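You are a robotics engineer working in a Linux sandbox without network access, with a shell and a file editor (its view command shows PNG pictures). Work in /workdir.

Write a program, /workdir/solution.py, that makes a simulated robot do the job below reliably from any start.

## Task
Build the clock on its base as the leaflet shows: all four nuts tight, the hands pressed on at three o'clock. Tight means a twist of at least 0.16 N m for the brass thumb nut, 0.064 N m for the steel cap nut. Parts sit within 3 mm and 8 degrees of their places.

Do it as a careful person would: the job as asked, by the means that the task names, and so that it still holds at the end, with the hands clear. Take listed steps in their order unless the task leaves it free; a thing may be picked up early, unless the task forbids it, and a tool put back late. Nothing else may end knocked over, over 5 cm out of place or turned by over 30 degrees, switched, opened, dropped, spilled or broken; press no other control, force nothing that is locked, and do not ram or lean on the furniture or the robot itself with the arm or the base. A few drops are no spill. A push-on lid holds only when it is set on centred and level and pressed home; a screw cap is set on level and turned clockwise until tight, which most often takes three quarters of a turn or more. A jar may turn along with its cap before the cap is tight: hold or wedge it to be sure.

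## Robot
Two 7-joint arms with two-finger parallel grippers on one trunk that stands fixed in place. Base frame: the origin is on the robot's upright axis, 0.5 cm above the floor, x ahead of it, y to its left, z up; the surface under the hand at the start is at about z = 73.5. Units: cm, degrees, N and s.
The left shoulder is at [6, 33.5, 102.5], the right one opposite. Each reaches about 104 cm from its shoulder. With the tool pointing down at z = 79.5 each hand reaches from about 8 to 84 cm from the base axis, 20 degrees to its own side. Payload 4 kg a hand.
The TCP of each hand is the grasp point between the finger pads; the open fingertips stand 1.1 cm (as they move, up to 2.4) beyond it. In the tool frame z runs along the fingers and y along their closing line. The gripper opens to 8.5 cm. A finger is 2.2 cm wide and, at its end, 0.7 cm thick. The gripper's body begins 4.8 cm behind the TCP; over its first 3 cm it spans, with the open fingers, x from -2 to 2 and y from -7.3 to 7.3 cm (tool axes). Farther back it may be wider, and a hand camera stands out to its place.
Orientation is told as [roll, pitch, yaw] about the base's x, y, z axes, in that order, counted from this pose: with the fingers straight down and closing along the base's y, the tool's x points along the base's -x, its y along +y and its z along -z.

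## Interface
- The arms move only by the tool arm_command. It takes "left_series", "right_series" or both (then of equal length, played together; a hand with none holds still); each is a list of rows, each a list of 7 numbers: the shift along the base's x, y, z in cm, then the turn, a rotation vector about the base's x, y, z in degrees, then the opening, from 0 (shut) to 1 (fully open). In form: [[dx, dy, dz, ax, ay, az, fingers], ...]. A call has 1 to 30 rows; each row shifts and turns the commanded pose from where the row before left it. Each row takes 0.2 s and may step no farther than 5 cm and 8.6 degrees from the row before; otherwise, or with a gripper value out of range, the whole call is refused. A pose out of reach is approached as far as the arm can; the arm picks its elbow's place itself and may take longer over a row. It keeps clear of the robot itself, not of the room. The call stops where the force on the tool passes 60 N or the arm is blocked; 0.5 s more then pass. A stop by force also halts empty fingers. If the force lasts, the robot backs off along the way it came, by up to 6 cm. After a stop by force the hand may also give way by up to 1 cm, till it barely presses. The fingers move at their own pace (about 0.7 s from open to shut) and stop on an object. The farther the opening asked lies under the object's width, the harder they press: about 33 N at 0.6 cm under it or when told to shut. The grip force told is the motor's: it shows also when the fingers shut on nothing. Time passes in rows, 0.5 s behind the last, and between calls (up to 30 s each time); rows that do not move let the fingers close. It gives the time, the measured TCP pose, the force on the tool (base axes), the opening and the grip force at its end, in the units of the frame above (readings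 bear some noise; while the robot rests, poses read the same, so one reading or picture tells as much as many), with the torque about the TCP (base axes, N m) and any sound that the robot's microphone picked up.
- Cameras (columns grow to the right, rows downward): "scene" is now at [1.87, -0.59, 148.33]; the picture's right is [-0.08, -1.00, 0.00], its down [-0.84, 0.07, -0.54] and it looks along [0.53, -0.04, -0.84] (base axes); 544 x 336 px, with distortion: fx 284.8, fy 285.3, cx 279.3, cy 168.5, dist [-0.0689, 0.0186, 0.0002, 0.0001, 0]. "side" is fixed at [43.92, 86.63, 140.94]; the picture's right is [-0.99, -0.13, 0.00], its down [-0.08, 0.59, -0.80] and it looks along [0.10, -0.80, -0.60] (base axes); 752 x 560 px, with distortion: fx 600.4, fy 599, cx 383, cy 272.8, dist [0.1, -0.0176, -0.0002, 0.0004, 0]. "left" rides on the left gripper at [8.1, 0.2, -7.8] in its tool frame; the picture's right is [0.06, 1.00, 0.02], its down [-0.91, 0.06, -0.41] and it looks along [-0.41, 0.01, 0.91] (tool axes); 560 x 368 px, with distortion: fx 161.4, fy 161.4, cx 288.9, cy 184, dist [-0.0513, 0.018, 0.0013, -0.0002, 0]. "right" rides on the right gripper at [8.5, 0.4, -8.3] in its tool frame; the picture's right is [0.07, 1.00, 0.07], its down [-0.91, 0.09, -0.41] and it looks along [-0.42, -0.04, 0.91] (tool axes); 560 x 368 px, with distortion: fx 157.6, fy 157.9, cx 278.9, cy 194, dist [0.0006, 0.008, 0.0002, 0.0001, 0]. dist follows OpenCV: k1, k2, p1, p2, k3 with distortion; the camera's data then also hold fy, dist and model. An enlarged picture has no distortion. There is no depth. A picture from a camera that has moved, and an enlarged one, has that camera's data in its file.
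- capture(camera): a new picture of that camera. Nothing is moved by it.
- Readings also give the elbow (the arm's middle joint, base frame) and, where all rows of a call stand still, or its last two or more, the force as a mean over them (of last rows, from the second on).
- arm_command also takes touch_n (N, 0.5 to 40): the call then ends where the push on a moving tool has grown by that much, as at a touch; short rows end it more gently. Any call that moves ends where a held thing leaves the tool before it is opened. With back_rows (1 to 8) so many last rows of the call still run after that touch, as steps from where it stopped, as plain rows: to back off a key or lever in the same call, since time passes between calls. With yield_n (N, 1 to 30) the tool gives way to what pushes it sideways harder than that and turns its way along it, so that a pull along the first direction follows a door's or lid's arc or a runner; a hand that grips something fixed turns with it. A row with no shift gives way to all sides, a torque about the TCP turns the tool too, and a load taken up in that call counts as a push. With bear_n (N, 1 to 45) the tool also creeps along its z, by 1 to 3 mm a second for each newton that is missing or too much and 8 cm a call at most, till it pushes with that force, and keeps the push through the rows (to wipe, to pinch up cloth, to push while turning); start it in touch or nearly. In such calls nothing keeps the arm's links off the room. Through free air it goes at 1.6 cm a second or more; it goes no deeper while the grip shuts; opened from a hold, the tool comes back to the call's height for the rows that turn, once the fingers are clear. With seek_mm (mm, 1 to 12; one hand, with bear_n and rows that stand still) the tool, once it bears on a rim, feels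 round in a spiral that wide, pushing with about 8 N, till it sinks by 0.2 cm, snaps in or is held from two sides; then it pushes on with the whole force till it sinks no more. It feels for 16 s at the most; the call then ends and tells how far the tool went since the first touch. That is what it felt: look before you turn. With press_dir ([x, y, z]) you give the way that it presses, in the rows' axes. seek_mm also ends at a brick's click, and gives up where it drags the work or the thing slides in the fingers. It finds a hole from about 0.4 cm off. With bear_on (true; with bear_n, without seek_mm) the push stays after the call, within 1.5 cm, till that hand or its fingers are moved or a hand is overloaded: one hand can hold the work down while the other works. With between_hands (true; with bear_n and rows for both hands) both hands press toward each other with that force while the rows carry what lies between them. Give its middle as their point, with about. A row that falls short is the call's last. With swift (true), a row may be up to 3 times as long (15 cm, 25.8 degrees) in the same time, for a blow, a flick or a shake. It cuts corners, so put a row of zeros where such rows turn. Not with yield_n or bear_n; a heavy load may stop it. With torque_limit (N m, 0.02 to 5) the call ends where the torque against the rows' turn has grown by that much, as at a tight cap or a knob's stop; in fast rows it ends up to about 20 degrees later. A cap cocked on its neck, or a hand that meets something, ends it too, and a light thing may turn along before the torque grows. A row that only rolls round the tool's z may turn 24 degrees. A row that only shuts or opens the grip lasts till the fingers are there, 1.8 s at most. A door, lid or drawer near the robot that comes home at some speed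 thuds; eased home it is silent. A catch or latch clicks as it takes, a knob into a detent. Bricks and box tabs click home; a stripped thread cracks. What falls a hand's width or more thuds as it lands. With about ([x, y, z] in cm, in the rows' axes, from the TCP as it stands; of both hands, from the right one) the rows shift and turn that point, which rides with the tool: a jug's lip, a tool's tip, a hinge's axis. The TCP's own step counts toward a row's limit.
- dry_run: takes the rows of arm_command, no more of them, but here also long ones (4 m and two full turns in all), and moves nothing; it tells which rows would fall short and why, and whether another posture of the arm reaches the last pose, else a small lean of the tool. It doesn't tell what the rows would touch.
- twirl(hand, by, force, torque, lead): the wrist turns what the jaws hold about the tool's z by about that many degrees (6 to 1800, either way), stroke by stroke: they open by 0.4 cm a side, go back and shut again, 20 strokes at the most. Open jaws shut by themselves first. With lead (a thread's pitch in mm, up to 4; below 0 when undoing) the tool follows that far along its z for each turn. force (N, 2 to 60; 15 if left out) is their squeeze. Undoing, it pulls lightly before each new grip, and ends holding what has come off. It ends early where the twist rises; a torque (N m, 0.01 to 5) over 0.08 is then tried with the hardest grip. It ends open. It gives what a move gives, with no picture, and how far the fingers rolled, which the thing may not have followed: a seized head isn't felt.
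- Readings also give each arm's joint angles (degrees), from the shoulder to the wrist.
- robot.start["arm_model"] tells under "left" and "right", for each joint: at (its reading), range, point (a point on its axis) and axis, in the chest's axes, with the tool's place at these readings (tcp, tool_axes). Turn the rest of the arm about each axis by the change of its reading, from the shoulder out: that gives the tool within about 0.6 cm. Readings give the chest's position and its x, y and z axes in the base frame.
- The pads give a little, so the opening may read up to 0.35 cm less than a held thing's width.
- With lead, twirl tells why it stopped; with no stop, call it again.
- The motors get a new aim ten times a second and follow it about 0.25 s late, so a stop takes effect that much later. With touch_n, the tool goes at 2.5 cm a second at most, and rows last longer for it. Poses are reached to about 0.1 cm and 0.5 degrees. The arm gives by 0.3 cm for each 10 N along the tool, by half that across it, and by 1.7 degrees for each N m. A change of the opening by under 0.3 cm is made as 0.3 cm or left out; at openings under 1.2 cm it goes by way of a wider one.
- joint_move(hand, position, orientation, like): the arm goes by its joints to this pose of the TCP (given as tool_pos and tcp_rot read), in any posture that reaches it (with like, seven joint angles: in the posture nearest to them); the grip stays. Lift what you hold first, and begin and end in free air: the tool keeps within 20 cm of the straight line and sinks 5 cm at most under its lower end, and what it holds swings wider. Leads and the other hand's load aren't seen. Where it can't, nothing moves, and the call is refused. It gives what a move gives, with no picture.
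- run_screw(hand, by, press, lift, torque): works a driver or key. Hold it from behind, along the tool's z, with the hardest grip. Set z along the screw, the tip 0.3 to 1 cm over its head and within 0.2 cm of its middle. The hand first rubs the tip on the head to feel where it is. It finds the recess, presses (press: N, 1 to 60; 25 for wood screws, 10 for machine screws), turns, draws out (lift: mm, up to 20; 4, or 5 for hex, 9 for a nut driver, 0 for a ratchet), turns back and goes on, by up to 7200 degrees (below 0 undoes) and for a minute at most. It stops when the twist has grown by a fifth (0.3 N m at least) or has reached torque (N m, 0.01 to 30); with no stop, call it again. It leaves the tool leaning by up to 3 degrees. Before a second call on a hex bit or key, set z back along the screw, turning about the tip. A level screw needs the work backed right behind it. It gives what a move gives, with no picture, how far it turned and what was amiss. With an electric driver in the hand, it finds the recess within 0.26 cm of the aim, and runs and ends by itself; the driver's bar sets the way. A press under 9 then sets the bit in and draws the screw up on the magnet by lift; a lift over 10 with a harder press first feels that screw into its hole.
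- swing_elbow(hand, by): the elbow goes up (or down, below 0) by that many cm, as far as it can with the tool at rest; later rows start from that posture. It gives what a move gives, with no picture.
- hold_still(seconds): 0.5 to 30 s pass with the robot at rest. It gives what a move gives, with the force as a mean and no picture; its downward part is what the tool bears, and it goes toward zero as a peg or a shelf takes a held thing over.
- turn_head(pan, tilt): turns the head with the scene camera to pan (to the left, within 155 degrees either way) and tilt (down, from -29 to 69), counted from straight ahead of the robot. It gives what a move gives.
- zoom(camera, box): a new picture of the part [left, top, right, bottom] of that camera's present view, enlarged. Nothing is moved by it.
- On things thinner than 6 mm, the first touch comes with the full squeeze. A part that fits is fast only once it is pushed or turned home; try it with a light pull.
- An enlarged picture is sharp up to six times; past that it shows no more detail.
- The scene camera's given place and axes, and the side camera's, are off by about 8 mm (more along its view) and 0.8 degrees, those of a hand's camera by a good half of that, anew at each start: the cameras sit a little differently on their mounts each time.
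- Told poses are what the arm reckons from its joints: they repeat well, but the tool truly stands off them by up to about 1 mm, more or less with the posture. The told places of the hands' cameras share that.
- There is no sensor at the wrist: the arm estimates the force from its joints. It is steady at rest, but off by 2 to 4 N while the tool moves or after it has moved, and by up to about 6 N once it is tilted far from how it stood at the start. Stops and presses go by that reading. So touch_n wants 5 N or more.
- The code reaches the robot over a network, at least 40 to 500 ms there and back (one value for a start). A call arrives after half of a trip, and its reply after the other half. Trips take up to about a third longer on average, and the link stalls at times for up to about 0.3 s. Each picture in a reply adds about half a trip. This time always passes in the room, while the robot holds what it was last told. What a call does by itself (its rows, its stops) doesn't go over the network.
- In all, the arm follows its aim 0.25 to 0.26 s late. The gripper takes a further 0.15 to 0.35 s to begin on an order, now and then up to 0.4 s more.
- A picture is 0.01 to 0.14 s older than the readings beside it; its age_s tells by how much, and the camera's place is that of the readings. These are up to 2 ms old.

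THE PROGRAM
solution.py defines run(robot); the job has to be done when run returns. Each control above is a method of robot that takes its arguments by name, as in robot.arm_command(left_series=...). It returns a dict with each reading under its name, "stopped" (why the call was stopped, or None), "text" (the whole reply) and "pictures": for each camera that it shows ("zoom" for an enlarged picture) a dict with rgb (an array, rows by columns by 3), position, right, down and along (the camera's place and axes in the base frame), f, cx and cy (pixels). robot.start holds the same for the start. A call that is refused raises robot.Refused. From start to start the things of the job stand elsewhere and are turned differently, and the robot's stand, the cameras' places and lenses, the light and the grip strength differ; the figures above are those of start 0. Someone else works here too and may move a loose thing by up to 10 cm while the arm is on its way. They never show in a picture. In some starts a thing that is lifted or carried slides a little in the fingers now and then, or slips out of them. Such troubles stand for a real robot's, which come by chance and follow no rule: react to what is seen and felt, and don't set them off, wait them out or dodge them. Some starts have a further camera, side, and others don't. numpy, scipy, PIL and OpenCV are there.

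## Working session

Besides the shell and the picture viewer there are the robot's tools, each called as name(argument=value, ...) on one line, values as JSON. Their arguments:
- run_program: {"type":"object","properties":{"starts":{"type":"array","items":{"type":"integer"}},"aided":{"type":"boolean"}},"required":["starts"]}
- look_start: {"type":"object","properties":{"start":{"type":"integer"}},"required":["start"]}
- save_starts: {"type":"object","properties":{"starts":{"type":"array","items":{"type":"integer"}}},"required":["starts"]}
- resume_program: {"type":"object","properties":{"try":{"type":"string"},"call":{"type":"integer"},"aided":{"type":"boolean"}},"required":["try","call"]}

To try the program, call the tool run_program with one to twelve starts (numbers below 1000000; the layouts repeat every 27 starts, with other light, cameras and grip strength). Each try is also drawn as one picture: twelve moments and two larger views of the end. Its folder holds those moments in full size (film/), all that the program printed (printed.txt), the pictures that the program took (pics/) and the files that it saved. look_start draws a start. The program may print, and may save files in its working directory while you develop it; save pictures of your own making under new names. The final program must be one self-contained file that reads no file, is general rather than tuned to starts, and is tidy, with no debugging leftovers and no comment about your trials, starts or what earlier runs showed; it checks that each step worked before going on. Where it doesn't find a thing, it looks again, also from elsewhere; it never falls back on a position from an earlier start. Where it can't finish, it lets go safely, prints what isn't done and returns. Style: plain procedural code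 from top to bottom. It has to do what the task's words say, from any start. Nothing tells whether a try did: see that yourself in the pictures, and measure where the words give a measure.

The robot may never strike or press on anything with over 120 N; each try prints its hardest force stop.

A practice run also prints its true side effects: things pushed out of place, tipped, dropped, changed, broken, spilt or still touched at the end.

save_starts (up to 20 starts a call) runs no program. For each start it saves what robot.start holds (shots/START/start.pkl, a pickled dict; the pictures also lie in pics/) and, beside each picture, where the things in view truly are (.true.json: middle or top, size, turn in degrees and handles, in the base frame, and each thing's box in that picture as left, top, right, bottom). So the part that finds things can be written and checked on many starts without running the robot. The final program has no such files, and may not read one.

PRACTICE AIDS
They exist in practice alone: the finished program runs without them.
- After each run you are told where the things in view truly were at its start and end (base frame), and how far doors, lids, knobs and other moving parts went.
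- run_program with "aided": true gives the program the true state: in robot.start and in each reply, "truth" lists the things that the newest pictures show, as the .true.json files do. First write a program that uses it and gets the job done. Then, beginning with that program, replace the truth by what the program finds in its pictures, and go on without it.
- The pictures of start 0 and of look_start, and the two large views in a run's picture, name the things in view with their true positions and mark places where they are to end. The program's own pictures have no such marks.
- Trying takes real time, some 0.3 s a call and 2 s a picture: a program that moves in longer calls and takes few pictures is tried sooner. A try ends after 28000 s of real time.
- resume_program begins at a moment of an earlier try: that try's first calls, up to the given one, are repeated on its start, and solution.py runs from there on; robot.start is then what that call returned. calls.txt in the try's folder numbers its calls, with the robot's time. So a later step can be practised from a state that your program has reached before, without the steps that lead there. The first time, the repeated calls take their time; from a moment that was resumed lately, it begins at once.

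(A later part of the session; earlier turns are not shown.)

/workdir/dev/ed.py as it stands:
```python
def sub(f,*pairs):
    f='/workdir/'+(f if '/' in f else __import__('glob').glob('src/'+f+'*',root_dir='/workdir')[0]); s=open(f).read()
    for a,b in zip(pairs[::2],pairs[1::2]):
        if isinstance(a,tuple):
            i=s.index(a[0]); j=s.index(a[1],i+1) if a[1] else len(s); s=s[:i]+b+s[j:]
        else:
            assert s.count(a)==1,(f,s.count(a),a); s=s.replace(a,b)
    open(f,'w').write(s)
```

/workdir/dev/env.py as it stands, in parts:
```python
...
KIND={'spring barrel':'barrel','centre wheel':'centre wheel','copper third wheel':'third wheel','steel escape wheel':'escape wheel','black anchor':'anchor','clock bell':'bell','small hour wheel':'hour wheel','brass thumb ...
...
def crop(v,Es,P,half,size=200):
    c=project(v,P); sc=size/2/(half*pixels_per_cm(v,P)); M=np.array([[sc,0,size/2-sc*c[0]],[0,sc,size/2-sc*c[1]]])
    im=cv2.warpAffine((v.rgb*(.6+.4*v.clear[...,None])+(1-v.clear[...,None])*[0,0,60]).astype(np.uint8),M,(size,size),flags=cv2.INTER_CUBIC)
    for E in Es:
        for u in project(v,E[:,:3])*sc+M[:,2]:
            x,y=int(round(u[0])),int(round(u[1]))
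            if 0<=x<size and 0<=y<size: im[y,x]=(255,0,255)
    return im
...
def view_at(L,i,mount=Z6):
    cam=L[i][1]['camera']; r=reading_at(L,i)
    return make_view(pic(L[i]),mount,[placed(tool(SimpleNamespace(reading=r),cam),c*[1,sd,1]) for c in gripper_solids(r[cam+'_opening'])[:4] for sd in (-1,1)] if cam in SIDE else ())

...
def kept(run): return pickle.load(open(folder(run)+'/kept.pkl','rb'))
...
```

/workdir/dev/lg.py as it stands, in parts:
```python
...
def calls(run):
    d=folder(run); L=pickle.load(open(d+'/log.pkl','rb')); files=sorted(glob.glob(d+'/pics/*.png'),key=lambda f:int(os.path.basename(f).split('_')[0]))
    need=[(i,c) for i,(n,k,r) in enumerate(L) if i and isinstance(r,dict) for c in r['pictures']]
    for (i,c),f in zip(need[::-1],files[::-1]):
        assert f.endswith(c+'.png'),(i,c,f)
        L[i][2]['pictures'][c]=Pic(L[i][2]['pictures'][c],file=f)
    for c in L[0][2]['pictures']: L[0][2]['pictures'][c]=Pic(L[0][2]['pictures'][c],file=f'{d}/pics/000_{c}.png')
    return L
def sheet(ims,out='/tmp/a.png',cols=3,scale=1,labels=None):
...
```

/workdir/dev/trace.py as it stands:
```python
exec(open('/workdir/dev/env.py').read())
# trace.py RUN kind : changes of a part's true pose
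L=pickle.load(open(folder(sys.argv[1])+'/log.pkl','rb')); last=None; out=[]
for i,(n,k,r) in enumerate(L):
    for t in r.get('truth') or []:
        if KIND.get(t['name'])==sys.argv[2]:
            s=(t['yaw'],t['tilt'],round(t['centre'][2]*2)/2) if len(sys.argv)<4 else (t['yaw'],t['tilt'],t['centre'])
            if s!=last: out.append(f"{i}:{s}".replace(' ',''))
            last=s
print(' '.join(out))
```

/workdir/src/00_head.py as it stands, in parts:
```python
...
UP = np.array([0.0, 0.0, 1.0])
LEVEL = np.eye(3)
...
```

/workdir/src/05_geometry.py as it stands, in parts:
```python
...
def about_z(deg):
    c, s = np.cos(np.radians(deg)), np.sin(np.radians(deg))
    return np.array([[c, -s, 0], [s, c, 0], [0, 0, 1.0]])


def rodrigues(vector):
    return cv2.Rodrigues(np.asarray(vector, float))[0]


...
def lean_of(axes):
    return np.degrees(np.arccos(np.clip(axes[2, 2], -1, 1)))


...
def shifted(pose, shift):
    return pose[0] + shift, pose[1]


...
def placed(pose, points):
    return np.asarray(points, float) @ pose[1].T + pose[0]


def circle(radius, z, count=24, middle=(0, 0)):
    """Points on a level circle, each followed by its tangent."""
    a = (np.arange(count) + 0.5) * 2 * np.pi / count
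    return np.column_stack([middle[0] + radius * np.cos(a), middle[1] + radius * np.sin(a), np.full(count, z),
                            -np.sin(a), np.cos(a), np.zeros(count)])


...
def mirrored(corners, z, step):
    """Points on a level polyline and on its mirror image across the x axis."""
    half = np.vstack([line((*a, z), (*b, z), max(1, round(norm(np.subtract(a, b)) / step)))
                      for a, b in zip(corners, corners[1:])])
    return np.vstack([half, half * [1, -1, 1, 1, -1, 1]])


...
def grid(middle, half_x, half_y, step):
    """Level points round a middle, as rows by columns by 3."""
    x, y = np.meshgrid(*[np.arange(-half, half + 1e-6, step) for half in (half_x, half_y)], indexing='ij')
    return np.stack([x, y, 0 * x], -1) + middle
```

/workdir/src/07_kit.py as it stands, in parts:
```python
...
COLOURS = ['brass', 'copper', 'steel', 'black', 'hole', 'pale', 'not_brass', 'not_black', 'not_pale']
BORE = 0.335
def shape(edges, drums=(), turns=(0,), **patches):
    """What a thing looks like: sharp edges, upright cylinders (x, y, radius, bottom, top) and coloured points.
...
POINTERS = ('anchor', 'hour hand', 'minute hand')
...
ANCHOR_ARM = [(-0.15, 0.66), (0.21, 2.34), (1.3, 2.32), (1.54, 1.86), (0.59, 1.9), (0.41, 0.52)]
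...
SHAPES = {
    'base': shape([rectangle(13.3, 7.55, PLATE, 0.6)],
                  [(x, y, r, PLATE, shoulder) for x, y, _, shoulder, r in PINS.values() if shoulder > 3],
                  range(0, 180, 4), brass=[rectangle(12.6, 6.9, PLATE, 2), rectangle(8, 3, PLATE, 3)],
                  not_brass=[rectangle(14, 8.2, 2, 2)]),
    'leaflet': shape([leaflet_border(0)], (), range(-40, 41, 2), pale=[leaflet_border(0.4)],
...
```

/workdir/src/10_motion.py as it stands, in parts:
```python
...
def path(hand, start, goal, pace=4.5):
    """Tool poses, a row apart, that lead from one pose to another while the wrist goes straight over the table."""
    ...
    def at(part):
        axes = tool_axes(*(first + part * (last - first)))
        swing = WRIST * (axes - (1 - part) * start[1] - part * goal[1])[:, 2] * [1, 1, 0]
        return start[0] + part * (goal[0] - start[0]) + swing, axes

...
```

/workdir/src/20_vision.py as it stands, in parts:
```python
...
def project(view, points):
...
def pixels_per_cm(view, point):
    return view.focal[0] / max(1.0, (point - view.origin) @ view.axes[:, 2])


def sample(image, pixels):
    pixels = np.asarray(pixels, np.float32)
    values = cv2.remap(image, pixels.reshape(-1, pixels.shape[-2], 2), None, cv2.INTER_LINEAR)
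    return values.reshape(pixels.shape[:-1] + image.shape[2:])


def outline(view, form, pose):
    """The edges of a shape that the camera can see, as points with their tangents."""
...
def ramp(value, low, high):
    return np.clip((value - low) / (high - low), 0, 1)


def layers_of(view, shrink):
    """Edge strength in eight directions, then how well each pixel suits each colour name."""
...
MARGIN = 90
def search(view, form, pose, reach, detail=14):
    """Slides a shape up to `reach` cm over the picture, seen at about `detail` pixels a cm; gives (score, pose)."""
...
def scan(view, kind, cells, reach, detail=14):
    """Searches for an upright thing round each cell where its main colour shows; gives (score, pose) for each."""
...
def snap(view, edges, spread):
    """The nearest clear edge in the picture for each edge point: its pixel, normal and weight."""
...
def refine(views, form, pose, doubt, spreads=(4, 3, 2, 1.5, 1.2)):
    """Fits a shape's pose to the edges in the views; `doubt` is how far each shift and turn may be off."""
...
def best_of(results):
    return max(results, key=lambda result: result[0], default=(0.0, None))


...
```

run_program(starts=[108,109,111,115,119,120], aided=true)

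```text
start 108: the program ran to its end; ended at 693 s after 410 calls; force stops 0; side effects: ck barrel was dropped, not set down; ck bell was dropped, not set down; ck dial was dropped, not set down; ck bridge was dropped, not set down; picture: runs/017_start108/film.png
truly, at the start (base frame, cm): clock base middle [52.3, -4.9, 80.8], turned 92.0 degrees; spring barrel middle [47.5, 21.1, 75.5], turned -146.0 degrees; centre wheel middle [62.6, 44.2, 76.5], turned 162.0 degrees; copper third wheel middle [74.1, 34.2, 75.9], turned 156.0 degrees; steel escape wheel middle [40.1, 20.3, 75.7], turned 160.0 degrees; black anchor middle [35.0, 13.1, 75.3], turned 121.0 degrees; brass bridge middle [37.7, -13.6, 76.0], turned 102.0 degrees; clock bell middle [44.5, 42.0, 75.6], turned -99.0 degrees; small hour wheel middle [28.2, -22.8, 75.3], turned -80.0 degrees; dial ring middle [61.9, -35.7, 75.3], turned -105.0 degrees; brass thumb nut middle [44.5, -23.4, 75.1], turned -113.0 degrees; brass thumb nut middle [51.8, -28.8, 75.1], turned -22.0 degrees; brass thumb nut middle [43.0, -38.5, 75.1], turned -46.0 degrees; short hour hand middle [66.0, -51.1, 75.0], turned -35.0 degrees; long minute hand middle [33.9, -40.2, 75.0], turned 64.0 degrees; steel cap nut middle [42.8, 29.6, 75.2], turned 51.0 degrees
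truly, at the end (base frame, cm): clock base middle [52.3, -4.9, 80.8], turned 92.0 degrees; spring barrel middle [43.7, 15.5, 75.5], turned 72.0 degrees; centre wheel middle [60.2, 41.2, 76.4], turned 167.0 degrees; copper third wheel middle [68.2, 38.0, 75.9], turned -50.0 degrees; steel escape wheel middle [40.1, 20.1, 75.7], turned 145.0 degrees; black anchor middle [35.1, 13.1, 75.3], turned 120.0 degrees; brass bridge middle [39.4, -10.6, 75.8], turned 96.0 degrees; clock bell middle [47.5, 29.9, 75.6], turned -99.0 degrees; small hour wheel middle [31.6, -20.2, 75.3], turned -31.0 degrees; dial ring middle [61.7, -34.4, 75.3], turned -88.0 degrees; brass thumb nut middle [42.6, -18.7, 75.1], turned 118.0 degrees; brass thumb nut middle [51.4, -28.2, 75.1], turned -27.0 degrees; brass thumb nut middle [43.1, -38.6, 75.1], turned -48.0 degrees; short hour hand middle [67.6, -48.8, 75.0], turned -113.0 degrees; long minute hand middle [34.4, -36.2, 75.1], turned 154.0 degrees; steel cap nut middle [43.5, 24.8, 75.4], turned 48.0 degrees

start 109: the program ran to its end; ended at 692 s after 434 calls; force stops 0; side effects: none; picture: runs/017_start109/film.png
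truly, at the start (base frame, cm): clock base middle [67.3, 13.9, 79.6], turned -73.0 degrees; spring barrel middle [46.7, 35.1, 74.4], turned -20.0 degrees; centre wheel middle [62.4, 53.8, 76.4], turned -122.0 degrees; copper third wheel middle [45.1, 13.5, 74.7], turned 112.0 degrees; steel escape wheel middle [54.5, 51.0, 74.6], turned 1.0 degrees; black anchor middle [84.6, 20.7, 74.1], turned 101.0 degrees; brass bridge middle [52.0, 9.2, 74.8], turned -73.0 degrees; clock bell middle [57.8, -21.6, 74.4], turned 19.0 degrees; small hour wheel middle [46.3, 2.0, 74.2], turned 26.0 degrees; dial ring middle [75.9, -18.3, 74.1], turned -68.0 degrees; brass thumb nut middle [75.6, 50.6, 73.9], turned -56.0 degrees; brass thumb nut middle [51.0, -20.5, 73.9], turned -109.0 degrees; brass thumb nut middle [62.2, -28.9, 73.9], turned -129.0 degrees; short hour hand middle [55.9, -28.3, 73.8], turned 113.0 degrees; long minute hand middle [89.6, -27.6, 73.8], turned -114.0 degrees; steel cap nut middle [45.6, 42.8, 74.1], turned -105.0 degrees
truly, at the end (base frame, cm): clock base middle [67.3, 13.9, 79.6], turned -73.0 degrees; spring barrel middle [60.8, 30.1, 75.4], turned -65.0 degrees; centre wheel middle [40.4, 32.6, 75.4], turned -104.0 degrees; copper third wheel middle [57.4, 36.3, 74.7], turned -59.0 degrees; steel escape wheel middle [78.3, 33.8, 74.7], turned -68.0 degrees; black anchor middle [82.1, 39.8, 74.1], turned 55.0 degrees; brass bridge middle [46.6, -21.2, 73.6], turned -107.0 degrees; clock bell middle [51.7, -2.8, 74.4], turned 38.0 degrees; small hour wheel middle [51.0, 45.2, 74.2], turned 21.0 degrees; dial ring middle [56.4, -2.5, 75.0], turned 26.0 degrees; brass thumb nut middle [77.7, 50.4, 74.4], turned -30.0 degrees; brass thumb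 nut middle [48.6, -1.2, 73.9], turned 60.0 degrees; brass thumb nut middle [60.6, -15.3, 73.9], turned -36.0 degrees; short hour hand middle [67.4, -22.4, 73.8], turned 109.0 degrees; long minute hand middle [60.8, -26.2, 73.9], turned -148.0 degrees; steel cap nut middle [37.0, 52.1, 74.1], turned -87.0 degrees

start 111: the program ran to its end; ended at 592 s after 389 calls; force stops 0; side effects: ck dial was dropped, not set down; ck barrel was dropped, not set down; ck bridge was dropped, not set down; picture: runs/017_start111/film.png
truly, at the start (base frame, cm): clock base middle [73.8, -4.5, 79.6], turned -103.0 degrees; spring barrel middle [59.2, 15.2, 74.3], turned 145.0 degrees; centre wheel middle [73.4, 42.3, 75.3], turned 51.0 degrees; copper third wheel middle [73.6, 26.2, 75.6], turned 46.0 degrees; steel escape wheel middle [83.1, 33.9, 74.5], turned 44.0 degrees; black anchor middle [48.7, -34.0, 74.0], turned -52.0 degrees; brass bridge middle [55.4, -3.8, 74.7], turned 94.0 degrees; clock bell middle [55.1, 27.5, 74.3], turned 154.0 degrees; small hour wheel middle [46.0, -28.7, 74.1], turned 153.0 degrees; dial ring middle [67.4, -34.5, 74.0], turned -91.0 degrees; brass thumb nut middle [54.6, 41.5, 73.8], turned 23.0 degrees; brass thumb nut middle [54.3, -28.7, 73.8], turned -72.0 degrees; brass thumb nut middle [50.0, -15.5, 73.8], turned -67.0 degrees; short hour hand middle [51.6, -42.0, 73.7], turned -31.0 degrees; long minute hand middle [65.2, -55.4, 73.7], turned -95.0 degrees; steel cap nut middle [48.1, 1.3, 74.0], turned -166.0 degrees
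truly, at the end (base frame, cm): clock base middle [73.8, -4.5, 79.6], turned -103.0 degrees; spring barrel middle [63.0, 11.2, 74.3], turned 140.0 degrees; centre wheel middle [73.6, 42.1, 75.3], turned 40.0 degrees; copper third wheel middle [72.6, 26.3, 74.6], turned 41.0 degrees; steel escape wheel middle [82.1, 42.0, 74.5], turned 42.0 degrees; black anchor middle [55.4, -36.0, 73.9], turned 108.0 degrees; brass bridge middle [62.3, -4.4, 73.7], turned 77.0 degrees; clock bell middle [55.5, 27.9, 74.3], turned 161.0 degrees; small hour wheel middle [42.7, -25.7, 74.1], turned 156.0 degrees; dial ring middle [70.1, -25.2, 74.3], turned -95.0 degrees; brass thumb nut middle [65.2, 31.5, 73.8], turned 121.0 degrees; brass thumb nut middle [54.2, -28.8, 73.8], turned -72.0 degrees; brass thumb nut middle [54.1, -13.1, 73.8], turned -59.0 degrees; short hour hand middle [54.6, -33.7, 73.9], turned 62.0 degrees; long minute hand middle [67.0, -56.4, 73.7], turned -99.0 degrees; steel cap nut middle [58.1, -2.4, 74.0], turned -55.0 degrees

start 115: the program ran to its end; ended at 652 s after 405 calls; force stops 0; side effects: ck finial is still touched; picture: runs/017_start115/film.png
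truly, at the start (base frame, cm): clock base middle [73.3, 15.1, 80.9], turned -64.0 degrees; spring barrel middle [41.9, 54.9, 75.6], turned 177.0 degrees; centre wheel middle [64.8, 55.7, 77.6], turned 175.0 degrees; copper third wheel middle [75.5, 50.6, 75.9], turned -149.0 degrees; steel escape wheel middle [56.1, 53.2, 75.8], turned 14.0 degrees; black anchor middle [65.4, -22.0, 75.3], turned 116.0 degrees; brass bridge middle [57.4, 9.7, 76.0], turned 108.0 degrees; clock bell middle [51.0, 28.4, 75.6], turned 169.0 degrees; small hour wheel middle [67.5, -14.8, 75.4], turned 30.0 degrees; dial ring middle [83.8, -12.6, 75.3], turned -39.0 degrees; brass thumb nut middle [54.7, 35.7, 75.1], turned -83.0 degrees; brass thumb nut middle [47.2, 44.3, 75.1], turned -57.0 degrees; brass thumb nut middle [66.2, -2.3, 75.1], turned -167.0 degrees; short hour hand middle [64.4, -29.2, 75.0], turned -64.0 degrees; long minute hand middle [90.2, -31.5, 75.0], turned 11.0 degrees; steel cap nut middle [67.3, -7.3, 75.3], turned 125.0 degrees
truly, at the end (base frame, cm): clock base middle [73.3, 15.1, 80.9], turned -64.0 degrees; spring barrel middle [61.6, 37.5, 76.2], turned 75.0 degrees; centre wheel middle [76.5, 46.3, 76.4], turned 70.0 degrees; copper third wheel middle [82.5, 33.3, 75.9], turned -144.0 degrees; steel escape wheel middle [57.6, -11.6, 75.9], turned -72.0 degrees; black anchor middle [55.0, 50.5, 75.6], turned 164.0 degrees; brass bridge middle [49.8, 28.6, 74.8], turned 121.0 degrees; clock bell middle [47.9, 52.3, 75.6], turned 147.0 degrees; small hour wheel middle [54.2, 61.4, 75.4], turned 39.0 degrees; dial ring middle [82.2, -22.8, 75.3], turned -46.0 degrees; brass thumb nut middle [63.5, 70.9, 75.7], turned 74.0 degrees; brass thumb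 nut middle [61.0, 59.6, 75.1], turned -132.0 degrees; brass thumb nut middle [64.3, 73.9, 75.7], turned -56.0 degrees; short hour hand middle [38.1, 62.8, 75.0], turned -11.0 degrees; long minute hand middle [90.2, -31.5, 75.0], turned 11.0 degrees; steel cap nut middle [75.1, 5.2, 89.6], turned 73.0 degrees

start 119: the program ran to its end; ended at 594 s after 401 calls; force stops 0; side effects: none; picture: runs/017_start119/film.png
truly, at the start (base frame, cm): clock base middle [65.7, -9.9, 80.6], turned -103.0 degrees; spring barrel middle [75.0, 37.8, 75.4], turned 164.0 degrees; centre wheel middle [56.5, 31.7, 76.4], turned 134.0 degrees; copper third wheel middle [65.9, 16.9, 76.7], turned 133.0 degrees; steel escape wheel middle [49.4, 18.2, 75.6], turned -82.0 degrees; black anchor middle [92.0, 20.0, 75.1], turned 117.0 degrees; brass bridge middle [51.5, -6.8, 75.8], turned 65.0 degrees; clock bell middle [54.9, 16.1, 75.4], turned -74.0 degrees; small hour wheel middle [44.0, -8.1, 75.2], turned -128.0 degrees; dial ring middle [62.9, -33.8, 75.1], turned 7.0 degrees; brass thumb nut middle [51.1, -32.8, 74.9], turned 149.0 degrees; brass thumb nut middle [46.8, -29.9, 74.9], turned 49.0 degrees; brass thumb nut middle [41.5, -40.0, 74.9], turned 75.0 degrees; short hour hand middle [60.4, -48.8, 74.8], turned -101.0 degrees; long minute hand middle [51.8, -45.5, 74.8], turned -90.0 degrees; steel cap nut middle [51.8, -27.2, 75.1], turned -178.0 degrees
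truly, at the end (base frame, cm): clock base middle [65.7, -9.9, 80.6], turned -103.0 degrees; spring barrel middle [80.9, 45.1, 75.4], turned 175.0 degrees; centre wheel middle [58.9, 20.9, 76.4], turned 120.0 degrees; copper third wheel middle [69.9, 5.7, 75.9], turned 137.0 degrees; steel escape wheel middle [49.4, 18.3, 75.6], turned -84.0 degrees; black anchor middle [84.6, 27.7, 75.0], turned 118.0 degrees; brass bridge middle [55.9, -7.6, 74.6], turned 76.0 degrees; clock bell middle [54.5, 16.4, 75.4], turned -83.0 degrees; small hour wheel middle [44.0, -7.9, 75.2], turned -123.0 degrees; dial ring middle [65.2, -34.0, 75.1], turned 10.0 degrees; brass thumb nut middle [50.6, -32.5, 75.4], turned 112.0 degrees; brass thumb nut middle [46.8, -29.8, 74.9], turned 32.0 degrees; brass thumb nut middle [42.4, -40.3, 74.9], turned 68.0 degrees; short hour hand middle [65.2, -29.8, 74.8], turned -3.0 degrees; long minute hand middle [55.8, -42.4, 74.8], turned -141.0 degrees; steel cap nut middle [51.9, -27.2, 75.1], turned -176.0 degrees

start 120: the program ran to its end; ended at 604 s after 396 calls; force stops 0; side effects: ck third on the floor; ck short on the floor; picture: runs/017_start120/film.png
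truly, at the start (base frame, cm): clock base middle [67.0, 9.3, 79.3], turned -79.0 degrees; spring barrel middle [46.9, 36.5, 74.0], turned -1.0 degrees; centre wheel middle [57.6, 32.7, 75.0], turned -133.0 degrees; copper third wheel middle [72.4, 31.9, 74.4], turned -111.0 degrees; steel escape wheel middle [62.9, 43.8, 75.2], turned -133.0 degrees; black anchor middle [44.3, 46.6, 73.8], turned -118.0 degrees; brass bridge middle [52.0, 11.7, 74.5], turned 109.0 degrees; clock bell middle [48.3, 1.2, 74.1], turned -167.0 degrees; small hour wheel middle [52.9, 45.5, 73.8], turned -178.0 degrees; dial ring middle [72.9, -13.8, 73.8], turned -58.0 degrees; brass thumb nut middle [82.8, 45.6, 73.6], turned -81.0 degrees; brass thumb nut middle [58.2, -13.3, 73.6], turned -68.0 degrees; brass thumb nut middle [55.9, -23.3, 73.6], turned -7.0 degrees; short hour hand middle [65.7, -31.3, 73.5], turned -124.0 degrees; long minute hand middle [86.6, -31.3, 73.5], turned 115.0 degrees; steel cap nut middle [55.0, -15.0, 73.7], turned -56.0 degrees
truly, at the end (base frame, cm):
```

```bash
cd /workdir && cat > /tmp/c.py <<'E'
exec(open('/workdir/dev/env.py').read())
D={}
for run in '17_108 17_111 17_119 17_109 17_115 17_120'.split():
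    for n,tag,k in kept(run):
        if tag=='dropped': D.setdefault(k[0],[]).append(f"{run[3:]}:{k[1]['tilt']}/{k[1]['foot_top_z'][0]-k[3][0][2]:.1f}")
for k,v in D.items(): print(k,' '.join(v))
E
python3 /tmp/c.py; grep -h -E 'ERR|natural|gone' runs/017_*/notes.txt | cut -c1-150
```

```text
barrel 108:180/-0.2 111:0/0.1 119:0/0.1 109:18/-0.3 115:9/-0.2 120:0/-0.0
centre wheel 108:47/-2.6 111:0/0.1 119:0/0.1 109:148/-1.8 115:45/-2.2 120:47/-2.0
third wheel 108:143/-1.7 111:5/-0.2 119:29/-1.2 109:143/-1.7 115:0/-0.0
escape wheel 108:0/-0.2 119:0/0.1 109:37/-1.2 115:37/-1.1 120:0/-0.0
anchor 108:0/-0.2 111:127/-0.7 119:127/-0.7 109:0/-0.1 120:90/-0.8
bell 108:0/-0.2 111:0/0.1 119:0/0.1 115:180/-0.0
bridge 108:176/-0.2 111:179/0.1 119:0/0.1 115:0/-0.0
thumb nut 108:0/-0.2 108:0/-0.2 108:0/-0.2 111:0/0.1 111:180/0.1 111:0/0.1 119:0/0.1 119:0/0.1 119:90/-0.4 109:0/-0.1 115:90/-0.4 115:90/-0.4 115:0/-0.0
hour wheel 108:0/-0.2 111:0/0.1 119:0/0.1 109:0/-0.1 115:0/-0.0
dial 108:0/-0.2 111:5/-0.2 119:0/0.1 109:0/0.6 115:0/-0.0
hour hand 108:0/-0.2 111:90/-0.1 119:0/0.1 109:0/-0.1
minute hand 108:90/-0.7 111:0/0.1 119:0/0.1 109:90/-0.7
cap nut 108:86/-0.5 111:180/0.1 119:0/0.1 109:0/-0.1
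#248 t353 gone bell
#265 t387 gone bridge
#282 t419 gone thumb nut
#316 t479 ERR thumb nut Refused('it found no way there; nothing moved')
#179 t231 natural escape wheel
#214 t326 ERR anchor Refused('it found no way there; nothing moved')
#389 t623 ERR hour hand Refused('it found no way there; nothing moved')
#390 t630 ERR minute hand Refused('it found no way there; nothing moved')
#401 t652 ERR cap nut Refused('it found no way there; nothing moved')
#194 t250 ERR third wheel Refused('it found no way there; nothing moved')
#257 t363 gone bell
#274 t396 gone bridge
#291 t424 gone thumb nut
#301 t439 natural thumb nut
#318 t469 gone thumb nut
#335 t498 gone hour wheel
#352 t531 gone dial
#369 t559 gone hour hand
#386 t591 gone minute hand
#395 t604 natural cap nut
```

```bash
cd /workdir && cat > dev/drops.py <<'E'
exec(open('/workdir/dev/env.py').read())
def drops(pred=lambda k,t:True):
    for run in '17_108 17_111 17_119 17_109 17_115 17_120'.split():
        L=calls(run)
        for n,tag,k in kept(run):
            if tag=='dropped' and pred(k[0],k[1]):
                idx=[i for i in range(n+1) if L[i][0] in('zoom','capture')][-4:]
                yield SimpleNamespace(run=run,n=n,kind=k[0],t=k[1],base=k[3],c=np.array(k[1]['centre']),views=[view_at(L,i,k[2][L[i][1]['camera']]) for i in idx])
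E
cat > /tmp/c.py <<'E'
exec(open('/workdir/dev/drops.py').read())
ims=[];lab=[]
for d in sorted(drops(lambda k,t:t['tilt']>20),key=lambda d:d.kind):
    r=min(4,max(d.t['size'])/2)+.8
    for v in (d.views[1],d.views[3]): ims.append(crop(v,[],d.c,r,150)); lab.append(f"{d.kind[:9]} {d.t['tilt']} {d.run[3:]}")
    d.views=None
sheet(ims,cols=10,labels=lab)
E
python3 /tmp/c.py
```

```text
(no output)
```

View /tmp/a.png

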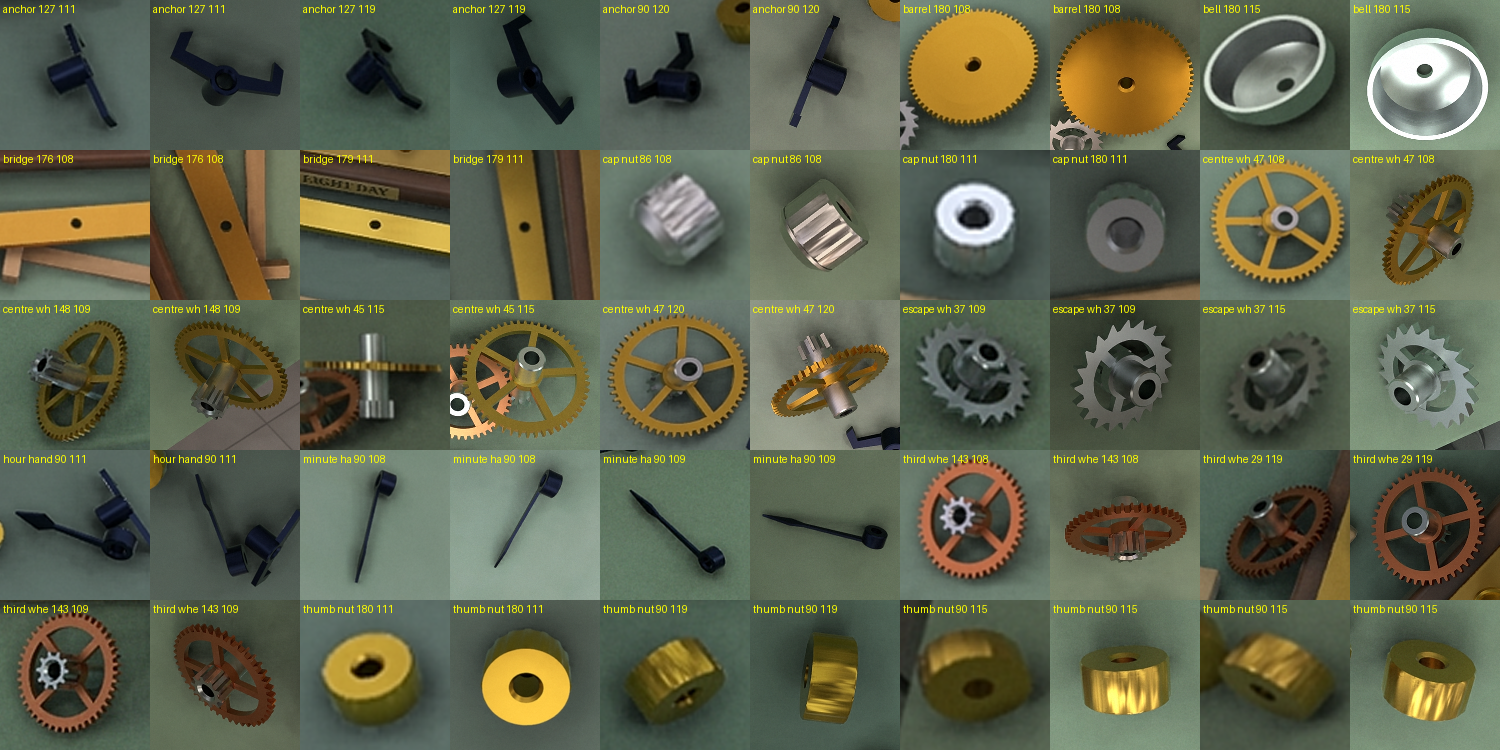

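```bash
cd /workdir
python3 - <<'E'
exec(open('/workdir/dev/env.py').read())
L=calls('16_81')
print({KIND[t['name']]:t['size'] for t in L[0][2]['truth'] if t['name'] in KIND})
ims=[]
for run in '16_81 16_82 16_84 16_88 16_92 16_93'.split():
    L=calls(run); n,_,b=[k for k in kept(run) if k[1]=='state'][0]; j=SimpleNamespace(**pickle.loads(b))
    i=[i for i in range(n) if L[i][0]=='capture' and L[i][1]['camera']=='scene'][-1]; v=view_at(L,i,j.mounts['scene'])
    im=v.rgb.copy()
    for P,c in((j.clutter-UP,(255,0,0)),(j.bare,(0,255,255))):
        u=project(v,P).round().astype(int); u=u[((u>=0)&(u<v.size)).all(1)]; im[u[:,1],u[:,0]]=c
    ims.append(im[20:290])
sheet(ims,cols=3)
E
```

```text
{'base': [29.0, 17.5, 12.6], 'barrel': [7.3, 7.3, 2.0], 'centre wheel': [5.7, 5.7, 4.0], 'third wheel': [4.9, 4.9, 2.6], 'escape wheel': [3.5, 3.5, 2.4], 'anchor': [2.2, 4.7, 1.5], 'bridge': [26.2, 2.2, 0.5], 'bell': [4.8, 4.8, 2.1], 'hour wheel': [3.3, 3.3, 1.6], 'dial': [15.6, 15.6, 1.5], 'thumb nut': [2.3, 2.3, 1.1], 'hour hand': [5.8, 1.5, 0.9], 'minute hand': [1.5, 7.9, 0.9], 'cap nut': [1.8, 1.8, 1.4]}
```

View /tmp/a.png

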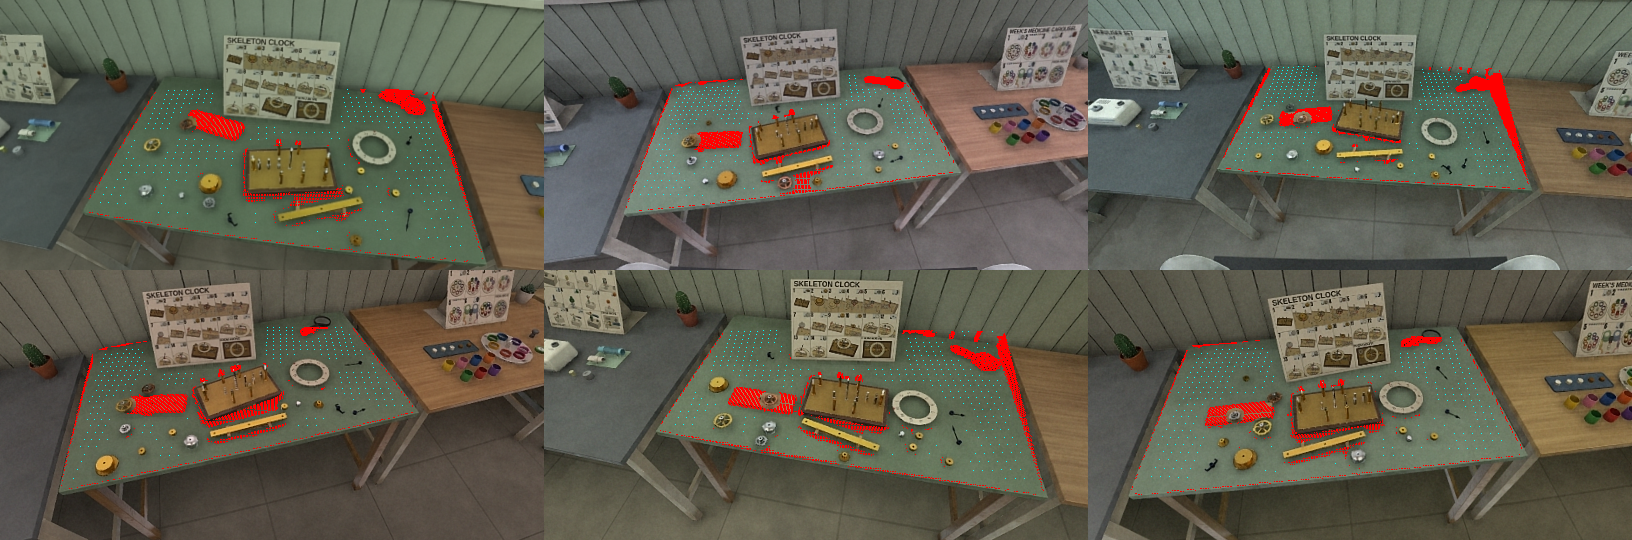

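```bash
cd /workdir && git init -q . 2>/dev/null; cp -r src /tmp/src_bak_ctx4; cat > /tmp/e.py <<'E'
import sys; sys.path.insert(0,'/workdir/dev')
from ed import sub
sub('07',("def shape(","def wheel_shape"),'''def shape(edges, drums=(), turns=(0,), **patches):
    """What a thing looks like: sharp edges, cylinders along z (x, y, radius, bottom, top) and coloured points.

    `turns` are the directions to try when looking for it; the first colour is its main one."""
    return SimpleNamespace(edges=np.vstack(edges), drums=np.array(drums, float).reshape(-1, 5),
                           stances=[(np.zeros(3), about_z(turn)) for turn in turns],
                           patches=[(8 + COLOURS.index(name), np.vstack(points)[:, :3])
                                    for name, points in patches.items()])


def fallen_shape(kind, leans, step, edges, drums=(), axis=(0, 1, 0)):
    """A part's shape with its underside added, to be tried in all directions at each lean that it can rest at."""
    top = SHAPES[kind]
    form = shape([top.edges, *edges], [*top.drums, *drums], ())
    form.patches = top.patches[:1]
    for lean in leans:
        for turn in range(0, 360, step) if lean % 180 or len(top.stances) > 1 else [0]:
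            axes = about_z(turn) @ rodrigues(np.radians(lean) * np.array(axis))
            form.stances.append((-UP * (form.edges[:, :3] @ axes[2]).min(), axes))
    return form


def fallen_wheel(kind, leans, level, inner):
    edges = [circle(BORE, 0, 32), circle(inner, level - 0.3, 64), circle(inner + 0.38, level - 0.3, 23)]
    return fallen_shape(kind, leans, 12, edges, [(0, 0, 0.62, 0, level), (0, 0, inner + 0.38, level - 0.3, level)])


def fallen_hand(kind):
    return fallen_shape(kind, (0, 90, -90, 180), 4, [circle(BORE, 0), circle(0.75, 0, 32)], axis=(1, 0, 0))


''',"SMALL_PARTS = [",'''FALLEN = {
    'barrel': fallen_shape('barrel', (0, 14, 180), 30, [circle(BORE, 0, 48), circle(3.55, 0, 59), circle(3.85, 0, 59)],
                           [(0, 0, 3.55, 0, 0.3)]),
    'centre wheel': fallen_wheel('centre wheel', (0, 25, 46, 148), 2.6, 2.38),
    'third wheel': fallen_wheel('third wheel', (0, 29, 143), 1.24, 1.97),
    'escape wheel': fallen_wheel('escape wheel', (0, 37, 135), 1.21, 1.29),
    'anchor': fallen_shape('anchor', (0, -90, 127, 180), 8, [circle(BORE, 0), mirrored(ANCHOR_ARM, 0, 0.12)]),
    'bell': fallen_shape('bell', (0, 20, 110, 180), 20, [circle(2.4, 0, 48), circle(2.15, 0, 48)],
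                         [(0, 0, 2.1, 0.75, 1.55)]),
    'bridge': fallen_shape('bridge', (0, 4, 9), 2, []),
    'thumb nut': fallen_shape('thumb nut', (0, 90), 12, [circle(BORE, 0), circle(1.1, 0, 48)]),
    'hour wheel': fallen_shape('hour wheel', (0, 125, 180), 15, [circle(BORE, 0, 32), circle(1.56, 0, 47)],
                               [(0, 0, 1.56, 0, 0.3)]),
    'dial': fallen_shape('dial', (0, 6, 12), 45, [circle(0.5, 0, 1)]),
    'hour hand': fallen_hand('hour hand'),
    'minute hand': fallen_hand('minute hand'),
    'cap nut': fallen_shape('cap nut', (0, 90, 180), 12, [circle(BORE, 0), circle(0.9, 0, 40)]),
}
SMALL_PARTS = [''')
sub('20',("def scan(","def snap("),'''def scan(view, form, cells, reach):
    """Searches for a shape round each cell where its main colour shows; gives the best (score, pose) for each."""
    colour, points = form.patches[0]
    size = int(2 * reach * max(pixels_per_cm(view, cell) for cell in cells)) + 1
    near = cv2.dilate(layers_of(view, 1)[colour], np.ones((size, size)))
    results = {}
    for stance in form.stances:
        likely = sample(near, project(view, cells[:, None] + placed(stance, points)) + MARGIN).mean(1) > 0.6
        for k in np.flatnonzero(likely):
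            results.setdefault(k, []).append(search(view, form, shifted(stance, cells[k]), reach))
    return [best_of(tries) for tries in results.values()]


''',"def lens(",'''def crossing(views, points):
    """Where the views' lines of sight to their points pass nearest one another, and how far they miss that place."""
    sideways = [LEVEL - np.outer(ray, ray) / (ray @ ray) for ray in (p - view.origin for view, p in zip(views, points))]
    place = np.linalg.solve(sum(sideways) + 1e-3 * LEVEL, sum(map(np.dot, sideways, points)) + 1e-3 * points[0])
    return place, max(norm(matrix @ (place - p)) for matrix, p in zip(sideways, points))


def recognise(views, form, poses, reach):
    """Of poses that may each be off by up to `reach`, fits the likeliest to all views; gives the best (score, pose)."""
    tries = []
    for pose in poses:
        scores, found = zip(*(search(view, form, pose, reach) for view in views))
        middle = pose[1] @ form.edges[:, :3].mean(0)
        place, miss = crossing(views, [p + middle for p, _ in found])
        tries.append((np.mean(scores) / (1 + (miss / 0.5) ** 2), (place - middle, pose[1])))
    fits = [refine(views, form, pose, [0.2, 0.2, 0.3, 0.1, 0.1, 0.1], (8, 6, 4, 3, 2, 1.5, 1.2))
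            for _, pose in sorted(tries, key=lambda result: -result[0])[:16]]
    return best_of((score * ramp(np.mean([search(view, form, pose, 0)[0] for view in views]), -0.4, 0.6), pose)
                   for score, pose in fits)


def lens(''')
sub('30',"scan(view, 'base',","scan(view, SHAPES['base'],")
sub('40',"(pose[0], about_z(turn)), reach) for turn in form.turns","shifted(stance, pose[0]), reach) for stance in form.stances",
"scan(view, 'leaflet'","scan(view, SHAPES['leaflet']","scan(view, kind,","scan(view, SHAPES[kind],","scan(close, kind,","scan(close, SHAPES[kind],")
sub('45',"len(SHAPES[kind].turns) > 1 else","kind in POINTERS else")
E
python3 /tmp/e.py; rm -rf .git; cat > dev/t_rec.py <<'E'
exec(open('/workdir/dev/drops.py').read())
ims=[];lab=[];rng=np.random.default_rng(0)
for d in drops(lambda k,t: len(sys.argv)<2 or any(a in k for a in sys.argv[1:])):
    t0=time.time(); form=FALLEN[d.kind]; z=d.base[0][2]
    s0,p0=best_of(scan(d.views[1],form,grid(np.r_[d.c[:2]+.7,z],3,3,3).reshape(-1,3),1.8))
    mid=form.edges[:,:3].mean(0); near=placed(p0,mid) if p0 else d.c
    poses=[shifted(st,np.r_[(near-placed(st,mid))[:2],z]) for st in form.stances]
    s,p=recognise(d.views[2:],form,poses,2.5)
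    E=form.edges[:,:3]; c=placed(p,(E.min(0)+E.max(0))/2); lean=lean_of(p[1]); tl=d.t['tilt']
    if d.kind in('thumb nut','bridge'): tl=min(tl,180-tl)
    bad=abs(lean-tl)>5 or norm(c-d.c)>.4 or s<.4 or s0<.35
    if bad:
        print(d.run[3:],d.kind,'scene',round(s0,2),round(lean_of(p0[1])) if p0 else '','score',round(s,2),'lean',round(lean),tl,(c-d.c).round(1),round(time.time()-t0))
        for v in d.views[2:]: ims.append(crop(v,[outline(v,form,p)],d.c,min(8,max(d.t['size'])/2)+.8,180)); lab.append(d.run[3:]+d.kind)
    else: print(f"[{d.kind[:6]} {tl} {s0:.2f} {s:.2f}]",end=' ')
if ims: sheet(ims,cols=8,labels=lab)
E
time python3 dev/t_rec.py
```

```text
[barrel 180 0.49 0.42] [centre 47 0.70 0.66] [third  143 0.63 0.46] [escape 0 0.68 0.64] [anchor 0 0.59 0.74] [bell 0 0.65 0.64] [bridge 4 0.83 0.89] [thumb  0 0.74 0.80] [thumb  0 0.84 0.76] [thumb  0 0.83 0.81] [hour w 0 0.59 0.56] [dial 0 0.74 0.84] [hour h 0 0.81 0.75] [minute 90 0.69 0.67] 108 cap nut scene 0.49 0 score 0.34 lean 2 86 [ 0.1  0.1 -0. ] 1
[barrel 0 0.62 0.45] [centre 0 0.75 0.69] [third  5 0.74 0.62] [anchor 127 0.67 0.59] [bell 0 0.72 0.75] [bridge 1 0.88 0.88] [thumb  0 0.85 0.68] [thumb  0 0.82 0.71] [thumb  0 0.84 0.72] [hour w 0 0.57 0.60] [dial 5 0.81 0.87] [hour h 90 0.65 0.69] [minute 0 0.77 0.72] [cap nu 180 0.86 0.57] 119 barrel scene 0.64 0 score 0.14 lean 16 0 [ 0.3  0.  -0.5] 1
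[centre 0 0.72 0.69] [third  29 0.57 0.72] [escape 0 0.68 0.66] [anchor 127 0.61 0.60] [bell 0 0.69 0.75] [bridge 0 0.86 0.90] [thumb  0 0.84 0.78] [thumb  0 0.83 0.69] 119 thumb nut scene 0.83 0 score 0.09 lean 86 90 [-1.2  1.9 -1.3] 1
[hour w 0 0.60 0.62] [dial 0 0.73 0.84] [hour h 0 0.40 0.71] [minute 0 0.71 0.83] [cap nu 0 0.69 0.70] [barrel 18 0.54 0.57] [centre 148 0.49 0.47] [third  143 0.65 0.40] [escape 37 0.65 0.61] [anchor 0 0.63 0.67] [thumb  0 0.83 0.68] [hour w 0 0.66 0.58] [dial 0 0.69 0.85] [hour h 0 0.79 0.72] [minute 90 0.72 0.80] [cap nu 0 0.65 0.42] [barrel 9 0.53 0.56] [centre 45 0.43 0.64] [third  0 0.65 0.70] [escape 37 0.58 0.63] [bell 180 0.82 0.70] [bridge 0 0.85 0.75] [thumb  90 0.69 0.56] 115 thumb nut scene 0.6 90 score 0.51 lean 90 90 [0.7 3.  0. ] 0
[thumb  0 0.81 0.74] [hour w 0 0.70 0.62] [dial 0 0.83 0.87] [barrel 0 0.61 0.57] [centre 47 0.69 0.64] [escape 0 0.68 0.66] 120 anchor scene 0.34 90 score 0.65 lean 89 90 [-0.  -0.1 -0.2] 2
real	1m36.403s
user	1m22.845s
sys	0m1.427s
```

View /tmp/a.png

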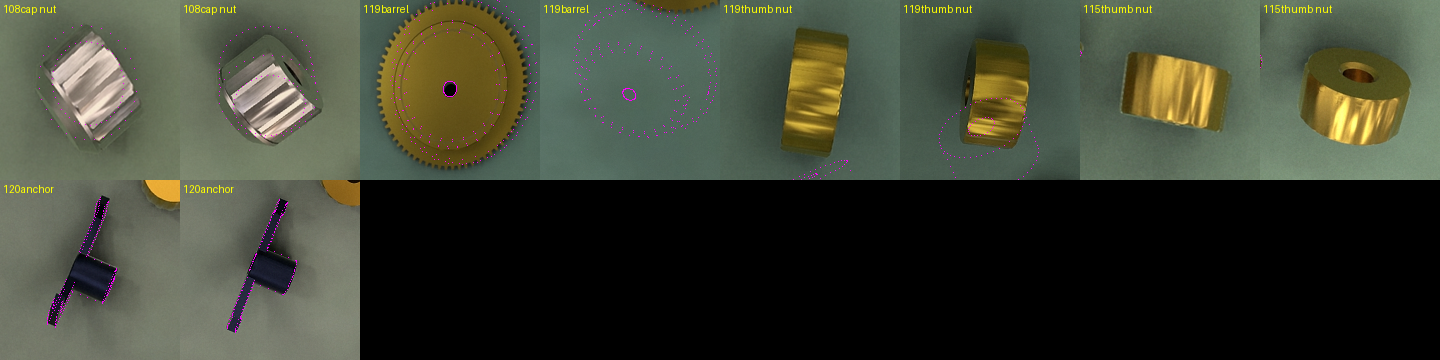

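```bash
cd /workdir && python3 - <<'E'
import re,glob,collections
S=collections.defaultdict(list)
for f in sorted(glob.glob('runs/01[4-6]_*/notes.txt')):
    for l in open(f):
        m=re.match(r'#(\d+) t\d+ (in hand|seated|inspect|spot) ([a-z ]+) ([\d.]+) (.*)',l)
        if m:
            S[m[2],m[3]].append(float(m[4]))
            if m[2]=='in hand':
                v=[list(map(float,x.split())) for x in re.findall(r'\[([^\]]*)\]',m[5])]; t=re.search(r'tilt (\d+)',l)
                if len(v)>1 and (max(map(abs,v[0]))>.17 or max(map(abs,v[1]))>.24 or int(t[1])>2): print(f[5:17],re.sub(' +',' ',l.strip())[:130])
for tag in ('in hand','seated','inspect'): print(tag,{k[1]:sorted(v)[:2] for k,v in S.items() if k[0]==tag})
E
```

```text
014_start59/ #530 t758 in hand thumb nut 0.61 [ 0.05 -0.04 0. ] lean 0.0 off [-0.04 0.03 0.25] tilt 0 2.26
014_start62/ #905 t1290 in hand minute hand 0.74 [-0.01 -0.03 -0.02] lean 0.0 off [-0.02 0.01 0.09] 0.2 tilt 4 1.39
014_start62/ #935 t1330 in hand cap nut 0.82 [-0.18 -0.01 0. ] lean 0.0 off [-0.05 0.11 0.03] tilt 2 1.77
016_start82/ #307 t399 in hand anchor 0.29 [-0.12 -0.01 -0. ] lean 0.0 off [-0.1 0.06 0.64] -8.0 tilt 16 1.19
016_start82/ #789 t1225 in hand dial 0.66 [ 0.25 -0.03 0. ] lean 0.0 off [0.05 0. 0.04] -0.1 tilt 0 2.49
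016_start84/ #238 t300 in hand escape wheel 0.55 [-0. 0.18 0. ] lean 0.0 off [-0.11 -0. -0.09] tilt 1 1.23
016_start88/ #318 t400 in hand anchor 0.52 [-0.01 -0.01 -0.01] lean 0.0 off [0.01 0.02 0.18] -19.2 tilt 3 1.2
016_start88/ #329 t418 in hand anchor 0.51 [0.02 0.01 0. ] lean 0.0 off [ 0.06 -0.03 0.17] -19.4 tilt 3 1.2
in hand {'barrel': [0.51, 0.53], 'centre wheel': [0.48, 0.56], 'third wheel': [0.53, 0.54], 'escape wheel': [0.5, 0.54], 'anchor': [0.29, 0.49], 'bell': [0.5, 0.51], 'bridge': [0.6, 0.62], 'thumb nut': [0.57, 0.6], 'hour wheel': [0.5, 0.53], 'dial': [0.59, 0.64], 'hour hand': [0.5, 0.6], 'minute hand': [0.39, 0.43], 'cap nut': [0.66, 0.7]}
seated {'barrel': [0.47, 0.5], 'centre wheel': [0.56, 0.56], 'third wheel': [0.54, 0.59], 'escape wheel': [0.61, 0.61], 'anchor': [0.32, 0.66], 'bell': [0.59, 0.6], 'bridge': [0.6, 0.64], 'thumb nut': [0.56, 0.61], 'hour wheel': [0.47, 0.47], 'dial': [0.73, 0.74], 'hour hand': [0.6, 0.62], 'minute hand': [0.4, 0.67], 'cap nut': [0.56, 0.56]}
inspect {'barrel': [0.35, 0.56], 'centre wheel': [0.63, 0.64], 'third wheel': [0.61, 0.63], 'escape wheel': [0.58, 0.62], 'anchor': [0.71, 0.73], 'bell': [0.46, 0.63], 'bridge': [0.86, 0.87], 'thumb nut': [0.68, 0.68], 'hour wheel': [0.55, 0.55], 'dial': [0.79, 0.81], 'hour hand': [0.59, 0.64], 'minute hand': [0.26, 0.27], 'cap nut': [0.37, 0.55]}
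```

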